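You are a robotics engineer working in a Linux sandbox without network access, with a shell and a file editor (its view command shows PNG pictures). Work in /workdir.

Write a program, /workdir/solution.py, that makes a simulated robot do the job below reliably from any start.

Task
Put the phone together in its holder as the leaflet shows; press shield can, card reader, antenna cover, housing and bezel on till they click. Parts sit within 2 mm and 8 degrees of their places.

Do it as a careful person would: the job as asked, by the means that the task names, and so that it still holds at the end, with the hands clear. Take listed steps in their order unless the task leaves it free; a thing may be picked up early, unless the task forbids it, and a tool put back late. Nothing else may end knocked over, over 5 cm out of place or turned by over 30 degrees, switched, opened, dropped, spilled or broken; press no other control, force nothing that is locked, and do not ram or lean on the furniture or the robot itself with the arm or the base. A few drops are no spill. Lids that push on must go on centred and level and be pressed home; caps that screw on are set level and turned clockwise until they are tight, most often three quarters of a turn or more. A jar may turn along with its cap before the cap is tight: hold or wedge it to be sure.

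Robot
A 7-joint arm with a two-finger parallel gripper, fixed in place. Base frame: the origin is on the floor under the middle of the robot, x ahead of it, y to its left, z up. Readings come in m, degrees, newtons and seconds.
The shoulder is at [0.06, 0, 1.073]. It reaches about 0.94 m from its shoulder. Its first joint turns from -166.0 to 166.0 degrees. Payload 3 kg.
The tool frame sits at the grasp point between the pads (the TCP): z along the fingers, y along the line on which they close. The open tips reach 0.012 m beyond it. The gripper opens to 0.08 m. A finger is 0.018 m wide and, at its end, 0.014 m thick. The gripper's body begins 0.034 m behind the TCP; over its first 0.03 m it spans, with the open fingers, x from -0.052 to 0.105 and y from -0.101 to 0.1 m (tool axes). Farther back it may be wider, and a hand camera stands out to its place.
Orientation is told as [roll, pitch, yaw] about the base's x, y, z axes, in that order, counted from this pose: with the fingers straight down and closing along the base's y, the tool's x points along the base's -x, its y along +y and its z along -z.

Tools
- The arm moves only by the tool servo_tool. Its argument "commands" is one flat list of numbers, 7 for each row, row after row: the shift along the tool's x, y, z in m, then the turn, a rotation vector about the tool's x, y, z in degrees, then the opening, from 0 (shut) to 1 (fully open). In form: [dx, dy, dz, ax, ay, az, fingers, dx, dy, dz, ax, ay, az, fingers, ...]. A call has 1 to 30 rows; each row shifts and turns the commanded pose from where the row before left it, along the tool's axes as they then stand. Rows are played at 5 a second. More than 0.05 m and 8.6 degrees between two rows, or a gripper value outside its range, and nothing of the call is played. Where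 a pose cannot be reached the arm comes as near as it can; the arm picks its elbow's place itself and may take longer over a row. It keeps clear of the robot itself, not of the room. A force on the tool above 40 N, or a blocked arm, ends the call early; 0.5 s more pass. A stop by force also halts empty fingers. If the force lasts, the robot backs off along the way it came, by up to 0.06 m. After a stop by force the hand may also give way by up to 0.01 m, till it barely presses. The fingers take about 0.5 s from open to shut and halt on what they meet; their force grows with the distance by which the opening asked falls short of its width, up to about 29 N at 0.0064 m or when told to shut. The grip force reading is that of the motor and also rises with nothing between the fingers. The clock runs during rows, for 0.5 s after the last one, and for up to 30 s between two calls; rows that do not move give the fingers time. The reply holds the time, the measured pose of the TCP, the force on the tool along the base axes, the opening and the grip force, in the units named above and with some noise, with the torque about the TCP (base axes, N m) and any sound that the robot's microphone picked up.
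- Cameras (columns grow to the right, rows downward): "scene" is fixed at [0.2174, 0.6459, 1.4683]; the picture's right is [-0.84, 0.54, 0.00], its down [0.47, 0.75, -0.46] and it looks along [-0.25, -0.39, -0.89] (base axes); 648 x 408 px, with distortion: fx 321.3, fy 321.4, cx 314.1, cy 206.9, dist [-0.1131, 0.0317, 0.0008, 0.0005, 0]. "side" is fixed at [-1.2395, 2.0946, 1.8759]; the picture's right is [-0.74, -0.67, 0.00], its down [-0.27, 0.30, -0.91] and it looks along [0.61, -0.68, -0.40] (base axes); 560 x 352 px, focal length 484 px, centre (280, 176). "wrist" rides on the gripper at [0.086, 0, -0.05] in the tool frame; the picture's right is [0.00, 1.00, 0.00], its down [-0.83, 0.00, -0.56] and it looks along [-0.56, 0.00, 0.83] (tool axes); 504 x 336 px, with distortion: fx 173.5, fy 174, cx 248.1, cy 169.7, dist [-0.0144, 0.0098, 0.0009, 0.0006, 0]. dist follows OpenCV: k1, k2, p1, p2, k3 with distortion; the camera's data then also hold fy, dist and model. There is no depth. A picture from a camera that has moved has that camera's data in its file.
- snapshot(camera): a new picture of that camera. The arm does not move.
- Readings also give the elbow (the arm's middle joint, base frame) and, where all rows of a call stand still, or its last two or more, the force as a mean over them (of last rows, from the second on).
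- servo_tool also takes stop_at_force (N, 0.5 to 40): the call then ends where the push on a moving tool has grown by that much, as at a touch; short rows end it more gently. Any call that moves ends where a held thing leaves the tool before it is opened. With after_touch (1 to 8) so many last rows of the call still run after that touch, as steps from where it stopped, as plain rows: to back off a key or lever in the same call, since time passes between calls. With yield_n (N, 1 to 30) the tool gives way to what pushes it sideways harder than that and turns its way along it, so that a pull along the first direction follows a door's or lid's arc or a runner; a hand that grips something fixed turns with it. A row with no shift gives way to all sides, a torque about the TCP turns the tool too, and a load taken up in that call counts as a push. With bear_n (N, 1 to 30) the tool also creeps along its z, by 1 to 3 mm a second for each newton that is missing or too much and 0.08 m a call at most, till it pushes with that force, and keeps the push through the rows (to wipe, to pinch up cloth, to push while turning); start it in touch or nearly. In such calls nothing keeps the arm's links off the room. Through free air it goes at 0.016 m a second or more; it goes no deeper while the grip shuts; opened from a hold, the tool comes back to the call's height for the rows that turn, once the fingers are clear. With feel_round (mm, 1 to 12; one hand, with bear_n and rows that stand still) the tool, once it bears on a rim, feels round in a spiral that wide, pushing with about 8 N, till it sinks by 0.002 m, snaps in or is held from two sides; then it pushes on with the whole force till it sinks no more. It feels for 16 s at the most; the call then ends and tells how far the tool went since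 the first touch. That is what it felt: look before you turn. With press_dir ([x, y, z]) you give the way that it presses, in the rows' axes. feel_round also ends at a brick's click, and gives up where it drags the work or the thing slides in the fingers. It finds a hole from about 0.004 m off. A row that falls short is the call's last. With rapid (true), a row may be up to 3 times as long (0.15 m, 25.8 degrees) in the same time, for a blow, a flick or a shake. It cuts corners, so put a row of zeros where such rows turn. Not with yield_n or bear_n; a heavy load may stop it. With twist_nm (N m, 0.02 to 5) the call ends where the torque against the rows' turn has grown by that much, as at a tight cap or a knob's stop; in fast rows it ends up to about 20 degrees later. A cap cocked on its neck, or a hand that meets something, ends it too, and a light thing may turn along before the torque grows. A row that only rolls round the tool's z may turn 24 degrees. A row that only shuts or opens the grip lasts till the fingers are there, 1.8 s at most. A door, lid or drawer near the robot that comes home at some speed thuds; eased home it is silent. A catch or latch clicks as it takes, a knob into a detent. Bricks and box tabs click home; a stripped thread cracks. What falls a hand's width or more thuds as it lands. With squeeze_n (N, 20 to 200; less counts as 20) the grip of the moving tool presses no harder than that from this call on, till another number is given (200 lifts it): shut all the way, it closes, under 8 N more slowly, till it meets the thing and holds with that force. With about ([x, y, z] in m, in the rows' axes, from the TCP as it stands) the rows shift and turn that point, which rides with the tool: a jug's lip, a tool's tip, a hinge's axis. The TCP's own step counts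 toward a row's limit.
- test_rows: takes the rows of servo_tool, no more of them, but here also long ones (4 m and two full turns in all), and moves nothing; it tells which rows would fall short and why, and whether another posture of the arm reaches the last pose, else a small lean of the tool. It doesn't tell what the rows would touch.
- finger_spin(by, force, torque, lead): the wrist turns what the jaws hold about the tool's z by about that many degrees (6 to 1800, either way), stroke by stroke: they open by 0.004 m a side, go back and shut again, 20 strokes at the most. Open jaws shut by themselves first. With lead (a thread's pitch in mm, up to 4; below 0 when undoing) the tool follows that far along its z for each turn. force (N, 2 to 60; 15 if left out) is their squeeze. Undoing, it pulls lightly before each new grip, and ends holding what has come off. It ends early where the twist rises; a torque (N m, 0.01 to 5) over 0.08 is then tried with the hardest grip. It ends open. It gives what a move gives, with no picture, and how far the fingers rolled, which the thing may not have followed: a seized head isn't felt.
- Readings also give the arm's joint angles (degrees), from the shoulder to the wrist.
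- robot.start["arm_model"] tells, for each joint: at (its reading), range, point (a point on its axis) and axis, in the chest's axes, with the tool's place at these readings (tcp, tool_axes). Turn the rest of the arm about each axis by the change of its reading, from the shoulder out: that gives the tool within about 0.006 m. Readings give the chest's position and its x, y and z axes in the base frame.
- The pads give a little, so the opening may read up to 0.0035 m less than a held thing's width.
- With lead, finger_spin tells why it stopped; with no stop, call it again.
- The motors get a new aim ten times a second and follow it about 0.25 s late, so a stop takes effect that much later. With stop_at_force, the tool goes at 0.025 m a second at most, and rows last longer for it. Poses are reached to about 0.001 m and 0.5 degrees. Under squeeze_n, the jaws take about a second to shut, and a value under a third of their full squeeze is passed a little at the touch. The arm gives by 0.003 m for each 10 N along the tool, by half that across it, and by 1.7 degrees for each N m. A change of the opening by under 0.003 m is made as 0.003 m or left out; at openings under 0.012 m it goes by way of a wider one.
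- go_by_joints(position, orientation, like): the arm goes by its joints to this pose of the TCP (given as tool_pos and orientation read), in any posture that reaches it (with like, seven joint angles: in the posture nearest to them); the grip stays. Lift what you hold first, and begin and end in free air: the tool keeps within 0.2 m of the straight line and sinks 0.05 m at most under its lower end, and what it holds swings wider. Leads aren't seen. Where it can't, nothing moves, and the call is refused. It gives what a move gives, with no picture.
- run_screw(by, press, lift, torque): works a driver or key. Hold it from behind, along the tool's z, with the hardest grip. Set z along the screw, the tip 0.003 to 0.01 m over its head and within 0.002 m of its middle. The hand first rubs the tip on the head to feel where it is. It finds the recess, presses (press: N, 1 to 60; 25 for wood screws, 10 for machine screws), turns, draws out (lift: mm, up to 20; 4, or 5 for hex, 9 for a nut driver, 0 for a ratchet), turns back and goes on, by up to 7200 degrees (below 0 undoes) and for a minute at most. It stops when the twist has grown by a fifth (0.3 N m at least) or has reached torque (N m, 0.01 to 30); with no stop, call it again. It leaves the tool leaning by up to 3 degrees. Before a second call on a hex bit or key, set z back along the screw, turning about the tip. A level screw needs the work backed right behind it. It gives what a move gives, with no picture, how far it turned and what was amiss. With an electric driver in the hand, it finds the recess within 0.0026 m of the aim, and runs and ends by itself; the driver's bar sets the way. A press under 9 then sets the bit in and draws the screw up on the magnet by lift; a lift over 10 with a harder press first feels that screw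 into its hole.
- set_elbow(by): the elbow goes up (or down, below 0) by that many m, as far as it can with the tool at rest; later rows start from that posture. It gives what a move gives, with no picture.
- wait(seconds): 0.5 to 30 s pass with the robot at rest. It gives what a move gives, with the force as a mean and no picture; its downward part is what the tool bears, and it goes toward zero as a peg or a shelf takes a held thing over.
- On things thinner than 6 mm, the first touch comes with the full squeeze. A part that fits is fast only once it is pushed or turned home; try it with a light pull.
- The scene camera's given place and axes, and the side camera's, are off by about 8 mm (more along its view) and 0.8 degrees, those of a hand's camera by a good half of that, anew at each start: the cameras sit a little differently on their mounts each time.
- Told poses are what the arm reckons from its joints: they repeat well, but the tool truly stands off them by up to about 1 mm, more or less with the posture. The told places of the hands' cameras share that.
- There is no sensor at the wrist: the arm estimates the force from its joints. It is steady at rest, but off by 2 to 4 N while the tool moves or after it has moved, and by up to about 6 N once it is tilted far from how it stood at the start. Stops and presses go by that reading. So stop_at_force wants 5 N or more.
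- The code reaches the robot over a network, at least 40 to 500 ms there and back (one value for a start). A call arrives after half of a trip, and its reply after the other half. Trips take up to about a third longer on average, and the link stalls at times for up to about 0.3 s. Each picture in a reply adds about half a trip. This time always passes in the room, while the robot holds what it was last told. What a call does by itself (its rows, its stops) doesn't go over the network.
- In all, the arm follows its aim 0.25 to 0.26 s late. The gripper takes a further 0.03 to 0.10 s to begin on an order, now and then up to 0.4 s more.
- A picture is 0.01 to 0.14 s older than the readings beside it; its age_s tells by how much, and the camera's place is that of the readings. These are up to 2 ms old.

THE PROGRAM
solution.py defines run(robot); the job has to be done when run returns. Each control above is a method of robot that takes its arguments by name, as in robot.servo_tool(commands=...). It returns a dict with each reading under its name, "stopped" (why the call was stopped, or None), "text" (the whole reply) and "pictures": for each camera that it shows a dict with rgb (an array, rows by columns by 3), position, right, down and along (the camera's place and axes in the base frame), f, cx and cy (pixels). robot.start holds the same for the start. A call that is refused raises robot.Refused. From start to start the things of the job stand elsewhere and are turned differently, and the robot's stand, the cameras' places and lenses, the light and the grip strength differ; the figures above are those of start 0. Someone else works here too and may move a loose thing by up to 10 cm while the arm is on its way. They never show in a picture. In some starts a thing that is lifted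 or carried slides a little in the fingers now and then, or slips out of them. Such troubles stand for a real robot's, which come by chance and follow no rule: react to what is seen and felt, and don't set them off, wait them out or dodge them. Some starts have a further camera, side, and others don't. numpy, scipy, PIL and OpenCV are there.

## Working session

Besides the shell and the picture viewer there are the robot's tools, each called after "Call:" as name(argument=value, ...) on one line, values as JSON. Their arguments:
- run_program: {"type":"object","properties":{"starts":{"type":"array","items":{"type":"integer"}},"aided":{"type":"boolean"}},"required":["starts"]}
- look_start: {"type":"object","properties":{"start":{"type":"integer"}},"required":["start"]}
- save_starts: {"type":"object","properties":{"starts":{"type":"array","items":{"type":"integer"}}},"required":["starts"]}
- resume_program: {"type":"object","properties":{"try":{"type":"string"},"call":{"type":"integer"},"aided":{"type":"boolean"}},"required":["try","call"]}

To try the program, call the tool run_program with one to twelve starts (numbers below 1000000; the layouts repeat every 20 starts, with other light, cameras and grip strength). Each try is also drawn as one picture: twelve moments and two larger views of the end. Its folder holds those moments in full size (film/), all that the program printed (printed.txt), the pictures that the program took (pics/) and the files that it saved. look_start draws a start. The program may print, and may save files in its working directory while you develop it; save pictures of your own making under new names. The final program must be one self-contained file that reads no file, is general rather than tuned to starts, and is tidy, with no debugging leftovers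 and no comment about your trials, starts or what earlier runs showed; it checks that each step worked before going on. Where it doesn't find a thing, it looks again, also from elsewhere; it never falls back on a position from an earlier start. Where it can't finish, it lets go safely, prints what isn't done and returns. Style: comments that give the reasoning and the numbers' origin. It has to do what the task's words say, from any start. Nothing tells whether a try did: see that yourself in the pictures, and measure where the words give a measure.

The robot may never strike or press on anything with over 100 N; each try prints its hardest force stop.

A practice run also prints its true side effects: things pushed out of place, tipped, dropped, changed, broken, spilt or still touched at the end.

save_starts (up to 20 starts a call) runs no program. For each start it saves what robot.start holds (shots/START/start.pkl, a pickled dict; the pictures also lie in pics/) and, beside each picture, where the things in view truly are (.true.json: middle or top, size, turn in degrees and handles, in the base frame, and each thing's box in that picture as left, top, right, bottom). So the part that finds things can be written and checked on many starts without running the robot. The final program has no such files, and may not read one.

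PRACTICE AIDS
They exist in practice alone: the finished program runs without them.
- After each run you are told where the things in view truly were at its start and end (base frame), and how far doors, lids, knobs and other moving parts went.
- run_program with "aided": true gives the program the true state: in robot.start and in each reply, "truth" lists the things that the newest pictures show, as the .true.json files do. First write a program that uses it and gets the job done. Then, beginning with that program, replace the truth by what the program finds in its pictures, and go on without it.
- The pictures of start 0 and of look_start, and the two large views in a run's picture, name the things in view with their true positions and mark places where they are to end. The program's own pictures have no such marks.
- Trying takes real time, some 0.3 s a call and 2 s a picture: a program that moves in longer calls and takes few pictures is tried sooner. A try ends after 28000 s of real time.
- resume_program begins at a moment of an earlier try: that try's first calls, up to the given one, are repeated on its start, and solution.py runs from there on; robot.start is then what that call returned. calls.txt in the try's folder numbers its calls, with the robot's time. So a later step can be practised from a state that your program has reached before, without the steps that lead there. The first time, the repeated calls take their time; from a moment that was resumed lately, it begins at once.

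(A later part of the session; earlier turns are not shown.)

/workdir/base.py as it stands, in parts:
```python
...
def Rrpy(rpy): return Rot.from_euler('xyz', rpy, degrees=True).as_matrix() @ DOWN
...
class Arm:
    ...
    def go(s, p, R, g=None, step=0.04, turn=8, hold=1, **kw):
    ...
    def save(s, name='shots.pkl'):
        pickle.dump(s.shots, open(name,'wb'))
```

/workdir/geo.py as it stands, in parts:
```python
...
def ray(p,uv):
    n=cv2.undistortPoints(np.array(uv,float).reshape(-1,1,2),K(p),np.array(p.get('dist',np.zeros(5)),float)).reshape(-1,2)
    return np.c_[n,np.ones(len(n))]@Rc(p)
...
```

View /workdir/v/a.png

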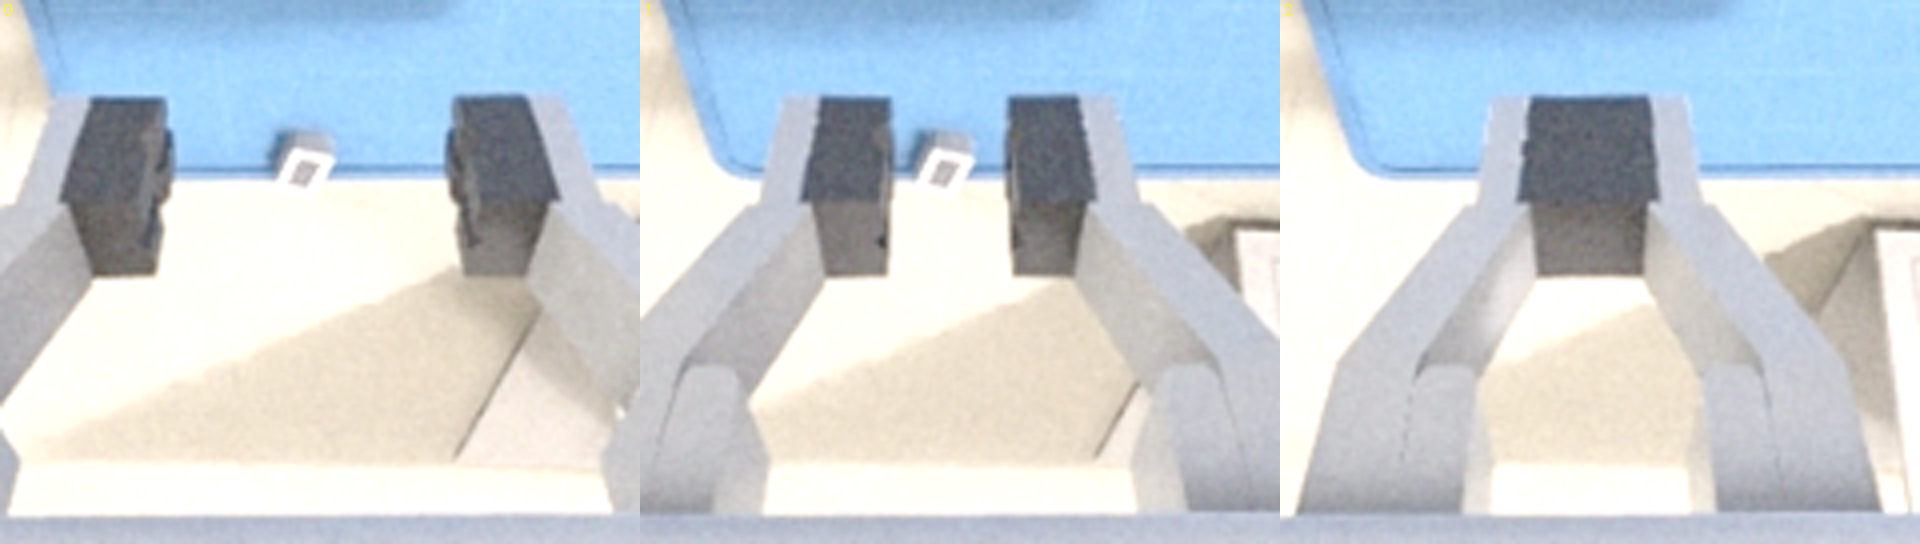

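Call:
run_program(starts=[5], aided=true)

```text
start 5: the program ran to its end; ended at 197 s after 130 calls; force stops 0; side effects: none; picture: runs/008_start5/film.png
truly, at the start (base frame, m): main camera middle [0.453, 0.527, 0.751], turned -128.0 degrees; small camera middle [0.507, 0.469, 0.751], turned 39.0 degrees; earpiece middle [0.556, 0.567, 0.75], turned 27.0 degrees; loudspeaker middle [0.501, 0.536, 0.75], turned 90.0 degrees; charging port middle [0.388, 0.48, 0.749], turned -151.0 degrees; haptic motor middle [0.425, 0.487, 0.75], turned 27.0 degrees; main board middle [0.288, 0.664, 0.75], turned -144.0 degrees; pouch battery middle [0.328, 0.725, 0.751], turned -45.0 degrees; shield can middle [0.359, 0.511, 0.749], turned -121.0 degrees; card reader middle [0.442, 0.666, 0.749], turned 132.0 degrees; antenna cover middle [0.158, 0.654, 0.749], turned -156.0 degrees; back housing middle [0.226, 0.742, 0.754], turned -45.0 degrees; camera bezel middle [0.435, 0.441, 0.75], turned 59.0 degrees; phone frame middle [0.357, 0.612, 0.774], turned -45.0 degrees; work tray middle [0.357, 0.612, 0.756], turned -45.0 degrees
truly, at the end (base frame, m): main camera middle [0.453, 0.528, 0.751], turned -128.0 degrees; small camera middle [0.507, 0.469, 0.751], turned 39.0 degrees; earpiece middle [0.556, 0.567, 0.75], turned 27.0 degrees; loudspeaker middle [0.501, 0.536, 0.75], turned 90.0 degrees; charging port middle [0.388, 0.48, 0.749], turned -151.0 degrees; haptic motor middle [0.425, 0.487, 0.75], turned 27.0 degrees; main board middle [0.288, 0.664, 0.75], turned -144.0 degrees; pouch battery middle [0.328, 0.726, 0.751], turned -45.0 degrees; shield can middle [0.359, 0.511, 0.749], turned -121.0 degrees; antenna cover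 middle [0.158, 0.654, 0.749], turned -156.0 degrees; back housing middle [0.226, 0.742, 0.754], turned -45.0 degrees; camera bezel middle [0.435, 0.441, 0.75], turned 59.0 degrees; phone frame middle [0.357, 0.612, 0.774], turned -45.0 degrees; work tray middle [0.357, 0.612, 0.756], turned -45.0 degrees; phone leaflet middle [0.465, 0.876, 0.873], turned -50.0 degrees
mat 753.1 [0.3, -0.9, 2.6] True
mat 747.0 [0.5, -0.6, -0.1] True
deck 774.4 [0.0, -1.0, 0.0] True
rib19 776.7 [2.6, -0.1, -0.4] True
rib-37 776.9 [-0.7, -0.7, 2.3] True
rib top row 776.6 [-0.4, -0.4, 1.7] True
rib side 776.5 [-0.3, -0.4, 0.1] True
rib side board 776.8 [1.9, -0.2, 1.5] True
post 782.6 [-0.5, 0.9, 1.8] True
clamp 771.7 [-1.1, -2.5, 2.7] True
clamp 771.9 [-0.2, -0.6, 0.0] True
plate 765.1 [-0.7, 0.3, 0.4] True
main camera 755.2 [-0.3, 0.8, -0.3] True
small camera 755.2 [-0.5, -1.1, 0.6] True
charging port 752.1 [0.1, -1.2, -0.2] True
haptic motor 752.5 [0.6, -1.2, -0.3] True
loudspeaker 752.7 [-0.9, -0.9, 0.7] True
camera bezel 752.7 [-1.5, 0.0, 0.4] True
earpiece 753.0 [-0.1, 0.1, 0.8] True
pouch battery 754.6 [-1.7, 0.7, 1.6] True
back housing 760.9 [-0.8, -1.0, 0.9] True
antenna cover 751.2 [0.4, -0.9, -0.5] True
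main board 753.3 [-2.2, -0.1, 0.7] True
main board ribs 752.9 [-1.3, -1.3, 0.8] True
```

```bash
cd /workdir; df -h . | tail -1; python3 -c "
from geo import *
S=pickle.load(open('runs/007_start5/shots.pkl','rb'))
s=[s for s in S if s['tag']=='g 0'][0]; p=s['pic']
for x,y in [(1490,100),(1530,98),(1650,98),(1690,100),(1478,205),(1462,208),(1340,360),(1298,515),(1846,360),(1720,208)]:
    d=s['R'].T@ray(p,[(170+(x-1280)/4-.4,200+y/4-.4)])[0]; o=s['R'].T@(p['position']-s['p'])
    print(((o+d*(0.009-o[0])/d[0])*1000).round(1))
"
cat > ex6.py <<'E'
def run(robot):
    import json
    A = Arm(robot)
    T={t['name']:t for t in robot.start['truth']}
    def snap(tag):
        for t in A.snap(tag)['truth']: T[t['name']]=t
        del A.shots[-1]['pic']['rgb']
    c=np.mean([t['centre'] for n,t in T.items() if n!='phone leaflet'],0)
    az=np.degrees(np.arctan2(c[1],c[0]))
    if 'phone frame' not in T:
        A.go([c[0]*.9,c[1]*.9,1.0],Rrpy([0,0,az]),hold=1); snap('first')
    f=T['phone frame']; c=np.array(f['centre']); a=np.radians(f['yaw']); ex=np.array([np.cos(a),np.sin(a),0]); ey=np.array([-np.sin(a),np.cos(a),0])
    y0=f['yaw']+90; cur=[0]
    def view(x,y,h,dy,tag,back=0.086):
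        R=Rrpy([0,0,y0+dy]); p=c+ex*x+ey*y-R[:,0]*back; p[2]=0.747+h-0.05
        if abs(dy-cur[0])>170: A.go((A.p+p)/2,Rrpy([0,0,y0+(dy+cur[0])/2]),hold=0)
        cur[0]=dy
        A.go(p,R,hold=2); snap(tag)
    view(0,-0.12,0.28,0,'over')
    view(0,0,0.17,0,'cal',0)
    view(0,-0.01,0.115,0,'cal')
    view(0,0,0.115,-90,'cal',0)
    view(0,-0.01,0.115,-90,'cal')
    for x in(-0.24,-0.12,0,0.12): view(x,-0.07,0.14,-90,'survey')
    view(0,0,0.115,0,'cal',0)
    view(0,0,0.115,90,'cal',0)
    view(0,-0.01,0.115,90,'cal')
    for x in(0.24,0.12,0,-0.12): view(x,0.06,0.14,90,'survey')
    view(0,0,0.115,170,'cal',0)
    view(0,-0.01,0.115,170,'cal')
    view(0,0,0.115,90,'cal',0.04)
    T0=dict(T)
    for n,t in sorted(T0.items(),key=lambda kv:(np.array(kv[1]['centre'])-c)@ex):
        if n in('work tray','phone leaflet','phone frame'): continue
        q=np.array(T[n]['centre'])-c
        view(q@ex,min(q@ey,0.05),0.112,0 if q@ey<0 else 90,'close '+n)
    A.go([A.p[0],A.p[1],0.95],A.R)
    A.shots.append(T0)
    A.save()
E
cat base.py ex6.py > solution.py
```

```text
/dev/vda        252G  1.6G   80G   2% /
[  9.  -14.2  10.2]
[ 9.  -8.9 10.5]
[ 9.   7.2 10.5]
[ 9.  12.5 10.2]
[  9.  -13.7  -4.6]
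[  9.  -15.5  -4.9]
[  9.  -24.9 -20.4]
[  9.  -25.  -31.7]
[  9.   24.1 -20.3]
[ 9.  14.2 -4.9]
```

Call:
run_program(starts=[0,1,2,3,4,6,7,8,9,10], aided=true)

```text
start 0: the program ran to its end; ended at 82 s after 67 calls; force stops 0; side effects: none; picture: runs/009_start0/film.png
truly, at the start (base frame, m): main camera middle [0.486, 0.492, 0.751], turned 83.0 degrees; small camera middle [0.343, 0.636, 0.751], turned 165.0 degrees; earpiece middle [0.364, 0.313, 0.75], turned -15.0 degrees; loudspeaker middle [0.414, 0.414, 0.75], turned 158.0 degrees; charging port middle [0.419, 0.547, 0.749], turned 136.0 degrees; haptic motor middle [0.426, 0.482, 0.75], turned -36.0 degrees; main board middle [0.13, 0.536, 0.75], turned 68.0 degrees; pouch battery middle [0.293, 0.619, 0.751], turned -45.0 degrees; shield can middle [0.523, 0.449, 0.749], turned -114.0 degrees; card reader middle [0.297, 0.376, 0.749], turned -121.0 degrees; antenna cover middle [0.199, 0.48, 0.749], turned -57.0 degrees; back housing middle [0.191, 0.636, 0.754], turned -45.0 degrees; camera bezel middle [0.399, 0.356, 0.75], turned 84.0 degrees
truly, at the end (base frame, m): main camera middle [0.486, 0.492, 0.751], turned 83.0 degrees; small camera middle [0.343, 0.636, 0.751], turned 165.0 degrees; earpiece middle [0.364, 0.313, 0.75], turned -15.0 degrees; loudspeaker middle [0.414, 0.414, 0.75], turned 158.0 degrees; charging port middle [0.419, 0.547, 0.749], turned 136.0 degrees; haptic motor middle [0.426, 0.482, 0.75], turned -36.0 degrees; main board middle [0.13, 0.536, 0.75], turned 68.0 degrees; pouch battery middle [0.293, 0.619, 0.751], turned -45.0 degrees; shield can middle [0.523, 0.449, 0.749], turned -114.0 degrees; card reader middle [0.297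, 0.376, 0.749], turned -121.0 degrees; antenna cover middle [0.199, 0.48, 0.749], turned -57.0 degrees; back housing middle [0.191, 0.636, 0.754], turned -45.0 degrees; camera bezel middle [0.399, 0.356, 0.75], turned 84.0 degrees; phone frame middle [0.322, 0.506, 0.774], turned -45.0 degrees; work tray middle [0.322, 0.506, 0.756], turned -45.0 degrees; phone leaflet middle [0.456, 0.746, 0.873], turned -38.0 degrees

start 1: the program ran to its end; ended at 101 s after 67 calls; force stops 0; side effects: none; picture: runs/009_start1/film.png
truly, at the start (base frame, m): main camera middle [0.429, 0.52, 0.751], turned -125.0 degrees; small camera middle [0.361, 0.528, 0.751], turned 106.0 degrees; earpiece middle [0.402, 0.484, 0.75], turned 92.0 degrees; loudspeaker middle [0.203, 0.482, 0.75], turned -54.0 degrees; charging port middle [0.398, 0.593, 0.749], turned 81.0 degrees; haptic motor middle [0.346, 0.564, 0.75], turned 30.0 degrees; main board middle [0.151, 0.525, 0.75], turned 140.0 degrees; pouch battery middle [0.23, 0.694, 0.751], turned -9.0 degrees; shield can middle [0.291, 0.395, 0.749], turned -16.0 degrees; card reader middle [0.302, 0.483, 0.749], turned 48.0 degrees; antenna cover middle [0.129, 0.597, 0.749], turned -45.0 degrees; back housing middle [0.12, 0.707, 0.754], turned -45.0 degrees; camera bezel middle [0.364, 0.435, 0.75], turned -91.0 degrees
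truly, at the end (base frame, m): main camera middle [0.429, 0.52, 0.751], turned -125.0 degrees; small camera middle [0.361, 0.528, 0.751], turned 106.0 degrees; earpiece middle [0.402, 0.484, 0.75], turned 92.0 degrees; charging port middle [0.398, 0.593, 0.749], turned 81.0 degrees; haptic motor middle [0.346, 0.564, 0.75], turned 30.0 degrees; pouch battery middle [0.23, 0.694, 0.751], turned -9.0 degrees; card reader middle [0.302, 0.483, 0.749], turned 48.0 degrees; antenna cover middle [0.129, 0.597, 0.749], turned -45.0 degrees; back housing middle [0.12, 0.707, 0.754], turned -45.0 degrees; camera bezel middle [0.364, 0.435, 0.75], turned -91.0 degrees; phone frame middle [0.251, 0.576, 0.774], turned -45.0 degrees; phone leaflet middle [0.539, 0.719, 0.873], turned -34.0 degrees; work tray middle [0.251, 0.576, 0.756], turned -45.0 degrees

start 2: the program ran to its end; ended at 85 s after 65 calls; force stops 0; side effects: none; picture: runs/009_start2/film.png
truly, at the start (base frame, m): main camera middle [0.64, 0.084, 0.751], turned 59.0 degrees; small camera middle [0.646, 0.223, 0.751], turned 108.0 degrees; earpiece middle [0.427, 0.033, 0.75], turned -98.0 degrees; loudspeaker middle [0.435, 0.075, 0.75], turned -139.0 degrees; charging port middle [0.596, 0.113, 0.749], turned 25.0 degrees; haptic motor middle [0.418, 0.122, 0.75], turned -177.0 degrees; main board middle [0.61, 0.357, 0.75], turned -20.0 degrees; pouch battery middle [0.592, 0.263, 0.751], turned 8.0 degrees; shield can middle [0.638, 0.18, 0.749], turned -179.0 degrees; card reader middle [0.553, 0.091, 0.749], turned -172.0 degrees; antenna cover middle [0.519, 0.292, 0.749], turned -153.0 degrees; back housing middle [0.501, 0.363, 0.754], turned 94.0 degrees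; camera bezel middle [0.653, 0.036, 0.75], turned -169.0 degrees; phone frame middle [0.535, 0.18, 0.774], turned -90.0 degrees; work tray middle [0.535, 0.18, 0.756], turned -90.0 degrees; phone leaflet middle [0.811, 0.12, 0.873], turned -91.0 degrees
truly, at the end (base frame, m): main camera middle [0.64, 0.084, 0.751], turned 59.0 degrees; small camera middle [0.646, 0.223, 0.751], turned 108.0 degrees; earpiece middle [0.427, 0.033, 0.75], turned -98.0 degrees; loudspeaker middle [0.435, 0.075, 0.75], turned -139.0 degrees; charging port middle [0.596, 0.113, 0.749], turned 25.0 degrees; haptic motor middle [0.418, 0.122, 0.75], turned -177.0 degrees; main board middle [0.61, 0.357, 0.75], turned -20.0 degrees; pouch battery middle [0.592, 0.263, 0.751], turned 8.0 degrees; shield can middle [0.638, 0.18, 0.749], turned -179.0 degrees; card reader middle [0.553, 0.091, 0.749], turned -172.0 degrees; antenna cover middle [0.519, 0.292, 0.749], turned -153.0 degrees; back housing middle [0.501, 0.363, 0.754], turned 94.0 degrees; camera bezel middle [0.653, 0.036, 0.75], turned -169.0 degrees; phone frame middle [0.535, 0.18, 0.774], turned -90.0 degrees; work tray middle [0.535, 0.18, 0.756], turned -90.0 degrees; phone leaflet middle [0.811, 0.12, 0.873], turned -91.0 degrees

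start 3: the program ran to its end; ended at 96 s after 65 calls; force stops 0; side effects: none; picture: runs/009_start3/film.png
truly, at the start (base frame, m): main camera middle [0.646, -0.065, 0.751], turned 127.0 degrees; small camera middle [0.571, -0.016, 0.751], turned -141.0 degrees; earpiece middle [0.654, 0.083, 0.75], turned -90.0 degrees; loudspeaker middle [0.432, 0.019, 0.75], turned -58.0 degrees; charging port middle [0.542, -0.113, 0.749], turned 88.0 degrees; haptic motor middle [0.64, 0.197, 0.75], turned 14.0 degrees; main board middle [0.509, 0.157, 0.75], turned -54.0 degrees; pouch battery middle [0.595, 0.181, 0.751], turned -90.0 degrees; shield can middle [0.519, 0.013, 0.749], turned 70.0 degrees; card reader middle [0.434, -0.111, 0.749], turned 43.0 degrees; antenna cover middle [0.463, 0.181, 0.749], turned -90.0 degrees; back housing middle [0.535, 0.265, 0.754], turned -90.0 degrees; camera bezel middle [0.447, -0.036, 0.75], turned 77.0 degrees; phone frame middle [0.535, 0.08, 0.774], turned -90.0 degrees; work tray middle [0.535, 0.08, 0.756], turned -90.0 degrees; phone leaflet middle [0.818, -0.045, 0.873], turned -80.0 degrees
truly, at the end (base frame, m): main camera middle [0.646, -0.065, 0.751], turned 127.0 degrees; small camera middle [0.571, -0.016, 0.751], turned -141.0 degrees; earpiece middle [0.654, 0.083, 0.75], turned -90.0 degrees; loudspeaker middle [0.432, 0.019, 0.75], turned -58.0 degrees; charging port middle [0.542, -0.113, 0.749], turned 88.0 degrees; haptic motor middle [0.64, 0.197, 0.75], turned 14.0 degrees; main board middle [0.509, 0.157, 0.75], turned -54.0 degrees; pouch battery middle [0.595, 0.181, 0.751], turned -90.0 degrees; shield can middle [0.519, 0.013, 0.749], turned 70.0 degrees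; card reader middle [0.434, -0.111, 0.749], turned 43.0 degrees; antenna cover middle [0.463, 0.181, 0.749], turned -90.0 degrees; back housing middle [0.535, 0.265, 0.754], turned -90.0 degrees; camera bezel middle [0.447, -0.036, 0.75], turned 77.0 degrees; phone frame middle [0.535, 0.08, 0.774], turned -90.0 degrees; work tray middle [0.535, 0.08, 0.756], turned -90.0 degrees; phone leaflet middle [0.818, -0.045, 0.873], turned -80.0 degrees

start 4: the program ran to its end; ended at 78 s after 65 calls; force stops 0; side effects: none; picture: runs/009_start4/film.png
truly, at the start (base frame, m): main camera middle [0.421, 0.401, 0.751], turned -43.0 degrees; small camera middle [0.496, 0.629, 0.751], turned 108.0 degrees; earpiece middle [0.6, 0.464, 0.75], turned -51.0 degrees; loudspeaker middle [0.561, 0.567, 0.75], turned -141.0 degrees; charging port middle [0.549, 0.507, 0.749], turned -135.0 degrees; haptic motor middle [0.57, 0.448, 0.75], turned -78.0 degrees; main board middle [0.316, 0.521, 0.75], turned 34.0 degrees; pouch battery middle [0.427, 0.591, 0.751], turned 134.0 degrees; shield can middle [0.499, 0.433, 0.749], turned -72.0 degrees; card reader middle [0.532, 0.332, 0.749], turned -60.0 degrees; antenna cover middle [0.26, 0.555, 0.749], turned -150.0 degrees; back housing middle [0.332, 0.636, 0.754], turned -45.0 degrees; camera bezel middle [0.589, 0.535, 0.75], turned -103.0 degrees; phone frame middle [0.463, 0.506, 0.774], turned -45.0 degrees
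truly, at the end (base frame, m): main camera middle [0.421, 0.401, 0.751], turned -43.0 degrees; small camera middle [0.496, 0.629, 0.751], turned 108.0 degrees; earpiece middle [0.6, 0.464, 0.75], turned -51.0 degrees; loudspeaker middle [0.561, 0.567, 0.75], turned -141.0 degrees; charging port middle [0.549, 0.507, 0.749], turned -135.0 degrees; haptic motor middle [0.57, 0.448, 0.75], turned -78.0 degrees; main board middle [0.316, 0.521, 0.75], turned 34.0 degrees; pouch battery middle [0.427, 0.591, 0.751], turned 134.0 degrees; shield can middle [0.499, 0.433, 0.749], turned -72.0 degrees; card reader middle [0.532, 0.332, 0.749], turned -60.0 degrees; antenna cover middle [0.26, 0.555, 0.749], turned -150.0 degrees; back housing middle [0.332, 0.636, 0.754], turned -45.0 degrees; camera bezel middle [0.589, 0.535, 0.75], turned -103.0 degrees; phone frame middle [0.463, 0.506, 0.774], turned -45.0 degrees; work tray middle [0.463, 0.506, 0.756], turned -45.0 degrees; phone leaflet middle [0.692, 0.722, 0.873], turned -47.0 degrees

start 6: the program ran to its end; ended at 105 s after 67 calls; force stops 0; side effects: none; picture: runs/009_start6/film.png
truly, at the start (base frame, m): main camera middle [0.309, 0.815, 0.751], turned 119.0 degrees; small camera middle [0.278, 0.838, 0.751], turned 142.0 degrees; earpiece middle [0.449, 0.554, 0.75], turned -129.0 degrees; loudspeaker middle [0.41, 0.506, 0.75], turned -68.0 degrees; charging port middle [0.349, 0.548, 0.749], turned -127.0 degrees; haptic motor middle [0.491, 0.535, 0.75], turned 62.0 degrees; main board middle [0.249, 0.686, 0.75], turned 21.0 degrees; pouch battery middle [0.293, 0.761, 0.751], turned -45.0 degrees; shield can middle [0.288, 0.529, 0.749], turned -45.0 degrees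; card reader middle [0.376, 0.453, 0.749], turned -64.0 degrees; antenna cover middle [0.206, 0.636, 0.749], turned -92.0 degrees; back housing middle [0.128, 0.713, 0.754], turned -14.0 degrees; camera bezel middle [0.521, 0.613, 0.75], turned 130.0 degrees
truly, at the end (base frame, m): main camera middle [0.309, 0.815, 0.751], turned 119.0 degrees; small camera middle [0.278, 0.838, 0.751], turned 142.0 degrees; earpiece middle [0.449, 0.554, 0.75], turned -129.0 degrees; loudspeaker middle [0.41, 0.506, 0.75], turned -68.0 degrees; charging port middle [0.349, 0.548, 0.749], turned -127.0 degrees; haptic motor middle [0.491, 0.535, 0.75], turned 62.0 degrees; main board middle [0.249, 0.686, 0.75], turned 21.0 degrees; pouch battery middle [0.293, 0.761, 0.751], turned -45.0 degrees; shield can middle [0.288, 0.529, 0.749], turned -45.0 degrees; card reader middle [0.376, 0.453, 0.749], turned -64.0 degrees; antenna cover middle [0.206, 0.636, 0.749], turned -92.0 degrees; back housing middle [0.128, 0.713, 0.754], turned -14.0 degrees; camera bezel middle [0.521, 0.613, 0.75], turned 130.0 degrees; phone frame middle [0.322, 0.647, 0.774], turned -45.0 degrees; work tray middle [0.322, 0.647, 0.756], turned -45.0 degrees; phone leaflet middle [0.541, 0.843, 0.873], turned -36.0 degrees

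start 7: the program ran to its end; ended at 75 s after 67 calls; force stops 0; side effects: none; picture: runs/009_start7/film.png
truly, at the start (base frame, m): main camera middle [0.481, 0.464, 0.751], turned -8.0 degrees; small camera middle [0.361, 0.511, 0.751], turned -116.0 degrees; earpiece middle [0.281, 0.594, 0.75], turned 47.0 degrees; loudspeaker middle [0.594, 0.587, 0.75], turned -125.0 degrees; charging port middle [0.632, 0.566, 0.749], turned -13.0 degrees; haptic motor middle [0.527, 0.628, 0.75], turned -155.0 degrees; main board middle [0.346, 0.672, 0.75], turned -45.0 degrees; pouch battery middle [0.387, 0.713, 0.751], turned 149.0 degrees; shield can middle [0.457, 0.54, 0.749], turned -114.0 degrees; card reader middle [0.559, 0.547, 0.749], turned -23.0 degrees; antenna cover middle [0.322, 0.558, 0.749], turned 151.0 degrees; back housing middle [0.297, 0.742, 0.754], turned -45.0 degrees; camera bezel middle [0.568, 0.466, 0.75], turned 57.0 degrees
truly, at the end (base frame, m): main camera middle [0.533, 0.427, 0.751], turned -7.0 degrees; small camera middle [0.361, 0.511, 0.751], turned -116.0 degrees; earpiece middle [0.281, 0.594, 0.75], turned 47.0 degrees; loudspeaker middle [0.594, 0.587, 0.75], turned -125.0 degrees; charging port middle [0.632, 0.566, 0.749], turned -13.0 degrees; haptic motor middle [0.527, 0.628, 0.75], turned -155.0 degrees; main board middle [0.346, 0.672, 0.75], turned -45.0 degrees; pouch battery middle [0.387, 0.713, 0.751], turned 149.0 degrees; shield can middle [0.457, 0.54, 0.749], turned -114.0 degrees; card reader middle [0.559, 0.547, 0.749], turned -23.0 degrees; antenna cover middle [0.322, 0.558, 0.749], turned 151.0 degrees; back housing middle [0.297, 0.742, 0.754], turned -45.0 degrees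; camera bezel middle [0.568, 0.466, 0.75], turned 58.0 degrees; phone frame middle [0.428, 0.612, 0.774], turned -45.0 degrees; work tray middle [0.428, 0.612, 0.756], turned -45.0 degrees; phone leaflet middle [0.664, 0.782, 0.873], turned -33.0 degrees

start 8: the program ran to its end; ended at 88 s after 65 calls; force stops 0; side effects: none; picture: runs/009_start8/film.png
truly, at the start (base frame, m): main camera middle [0.587, 0.426, 0.751], turned 122.0 degrees; small camera middle [0.485, 0.389, 0.751], turned -84.0 degrees; earpiece middle [0.554, 0.431, 0.75], turned 50.0 degrees; loudspeaker middle [0.435, 0.37, 0.75], turned 28.0 degrees; charging port middle [0.407, 0.409, 0.749], turned -137.0 degrees; haptic motor middle [0.631, 0.494, 0.75], turned 176.0 degrees; main board middle [0.381, 0.566, 0.75], turned -45.0 degrees; pouch battery middle [0.434, 0.619, 0.751], turned -45.0 degrees; shield can middle [0.552, 0.297, 0.749], turned -66.0 degrees; card reader middle [0.535, 0.399, 0.749], turned -33.0 degrees; antenna cover middle [0.349, 0.462, 0.749], turned 175.0 degrees; back housing middle [0.332, 0.636, 0.754], turned -45.0 degrees; camera bezel middle [0.576, 0.368, 0.75], turned -160.0 degrees; phone frame middle [0.463, 0.506, 0.774], turned -45.0 degrees; work tray middle [0.463, 0.506, 0.756], turned -45.0 degrees
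truly, at the end (base frame, m): main camera middle [0.587, 0.426, 0.751], turned 122.0 degrees; small camera middle [0.485, 0.389, 0.751], turned -84.0 degrees; earpiece middle [0.554, 0.431, 0.75], turned 50.0 degrees; loudspeaker middle [0.435, 0.37, 0.75], turned 28.0 degrees; charging port middle [0.407, 0.409, 0.749], turned -137.0 degrees; haptic motor middle [0.631, 0.494, 0.75], turned 176.0 degrees; main board middle [0.381, 0.566, 0.75], turned -45.0 degrees; pouch battery middle [0.434, 0.619, 0.751], turned -45.0 degrees; shield can middle [0.552, 0.297, 0.749], turned -66.0 degrees; card reader middle [0.535, 0.399, 0.749], turned -33.0 degrees; antenna cover middle [0.349, 0.462, 0.749], turned 175.0 degrees; back housing middle [0.332, 0.636, 0.754], turned -45.0 degrees; camera bezel middle [0.576, 0.368, 0.75], turned -160.0 degrees; phone frame middle [0.463, 0.506, 0.774], turned -45.0 degrees; work tray middle [0.463, 0.506, 0.756], turned -45.0 degrees; phone leaflet middle [0.658, 0.727, 0.873], turned -34.0 degrees

start 9: the program ran to its end; ended at 94 s after 67 calls; force stops 0; side effects: none; picture: runs/009_start9/film.png
truly, at the start (base frame, m): main camera middle [0.395, 0.665, 0.751], turned 86.0 degrees; small camera middle [0.46, 0.569, 0.751], turned 61.0 degrees; loudspeaker middle [0.388, 0.433, 0.75], turned -135.0 degrees; charging port middle [0.447, 0.505, 0.749], turned -34.0 degrees; haptic motor middle [0.354, 0.597, 0.75], turned 74.0 degrees; main board middle [0.199, 0.544, 0.75], turned -72.0 degrees; pouch battery middle [0.234, 0.779, 0.751], turned -119.0 degrees; shield can middle [0.41, 0.624, 0.749], turned -168.0 degrees; card reader middle [0.289, 0.729, 0.749], turned 153.0 degrees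; antenna cover middle [0.151, 0.593, 0.749], turned -12.0 degrees; back housing middle [0.127, 0.706, 0.754], turned -47.0 degrees; camera bezel middle [0.33, 0.403, 0.75], turned 12.0 degrees
truly, at the end (base frame, m): main camera middle [0.395, 0.665, 0.751], turned 86.0 degrees; small camera middle [0.46, 0.569, 0.751], turned 61.0 degrees; earpiece middle [0.368, 0.703, 0.749], turned -165.0 degrees; loudspeaker middle [0.388, 0.433, 0.75], turned -135.0 degrees; charging port middle [0.447, 0.505, 0.749], turned -34.0 degrees; haptic motor middle [0.354, 0.597, 0.75], turned 74.0 degrees; main board middle [0.199, 0.544, 0.75], turned -72.0 degrees; pouch battery middle [0.234, 0.779, 0.751], turned -119.0 degrees; shield can middle [0.41, 0.624, 0.749], turned -168.0 degrees; card reader middle [0.289, 0.729, 0.749], turned 153.0 degrees; antenna cover middle [0.151, 0.593, 0.749], turned -12.0 degrees; back housing middle [0.127, 0.706, 0.754], turned -47.0 degrees; camera bezel middle [0.33, 0.403, 0.75], turned 12.0 degrees; phone frame middle [0.286, 0.612, 0.774], turned -45.0 degrees; work tray middle [0.286, 0.612, 0.756], turned -45.0 degrees; phone leaflet middle [0.502, 0.759, 0.873], turned -48.0 degrees

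start 10: the program ran to its end; ended at 96 s after 67 calls; force stops 0; side effects: none; picture: runs/009_start10/film.png
truly, at the start (base frame, m): main camera middle [0.47, 0.443, 0.751], turned 161.0 degrees; small camera middle [0.429, 0.414, 0.751], turned -145.0 degrees; earpiece middle [0.45, 0.349, 0.75], turned -142.0 degrees; loudspeaker middle [0.464, 0.298, 0.75], turned 63.0 degrees; charging port middle [0.327, 0.583, 0.749], turned 142.0 degrees; haptic motor middle [0.434, 0.479, 0.75], turned 179.0 degrees; main board middle [0.24, 0.496, 0.75], turned -45.0 degrees; pouch battery middle [0.293, 0.549, 0.751], turned -45.0 degrees; shield can middle [0.404, 0.371, 0.749], turned -9.0 degrees; card reader middle [0.493, 0.409, 0.749], turned -118.0 degrees; antenna cover middle [0.197, 0.436, 0.749], turned -78.0 degrees; back housing middle [0.191, 0.566, 0.754], turned -45.0 degrees; camera bezel middle [0.387, 0.301, 0.75], turned 56.0 degrees
truly, at the end (base frame, m): main camera middle [0.47, 0.443, 0.751], turned 161.0 degrees; small camera middle [0.429, 0.414, 0.751], turned -145.0 degrees; earpiece middle [0.45, 0.349, 0.75], turned -142.0 degrees; loudspeaker middle [0.464, 0.298, 0.75], turned 63.0 degrees; charging port middle [0.327, 0.583, 0.749], turned 142.0 degrees; haptic motor middle [0.434, 0.479, 0.75], turned 179.0 degrees; main board middle [0.24, 0.496, 0.75], turned -45.0 degrees; pouch battery middle [0.293, 0.549, 0.751], turned -45.0 degrees; shield can middle [0.404, 0.371, 0.749], turned -9.0 degrees; card reader middle [0.493, 0.409, 0.749], turned -118.0 degrees; antenna cover middle [0.197, 0.436, 0.749], turned -78.0 degrees; back housing middle [0.151, 0.528, 0.754], turned -45.0 degrees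; camera bezel middle [0.387, 0.301, 0.75], turned 56.0 degrees; phone frame middle [0.322, 0.435, 0.774], turned -45.0 degrees; work tray middle [0.322, 0.435, 0.756], turned -45.0 degrees; phone leaflet middle [0.5, 0.642, 0.873], turned -53.0 degrees
```

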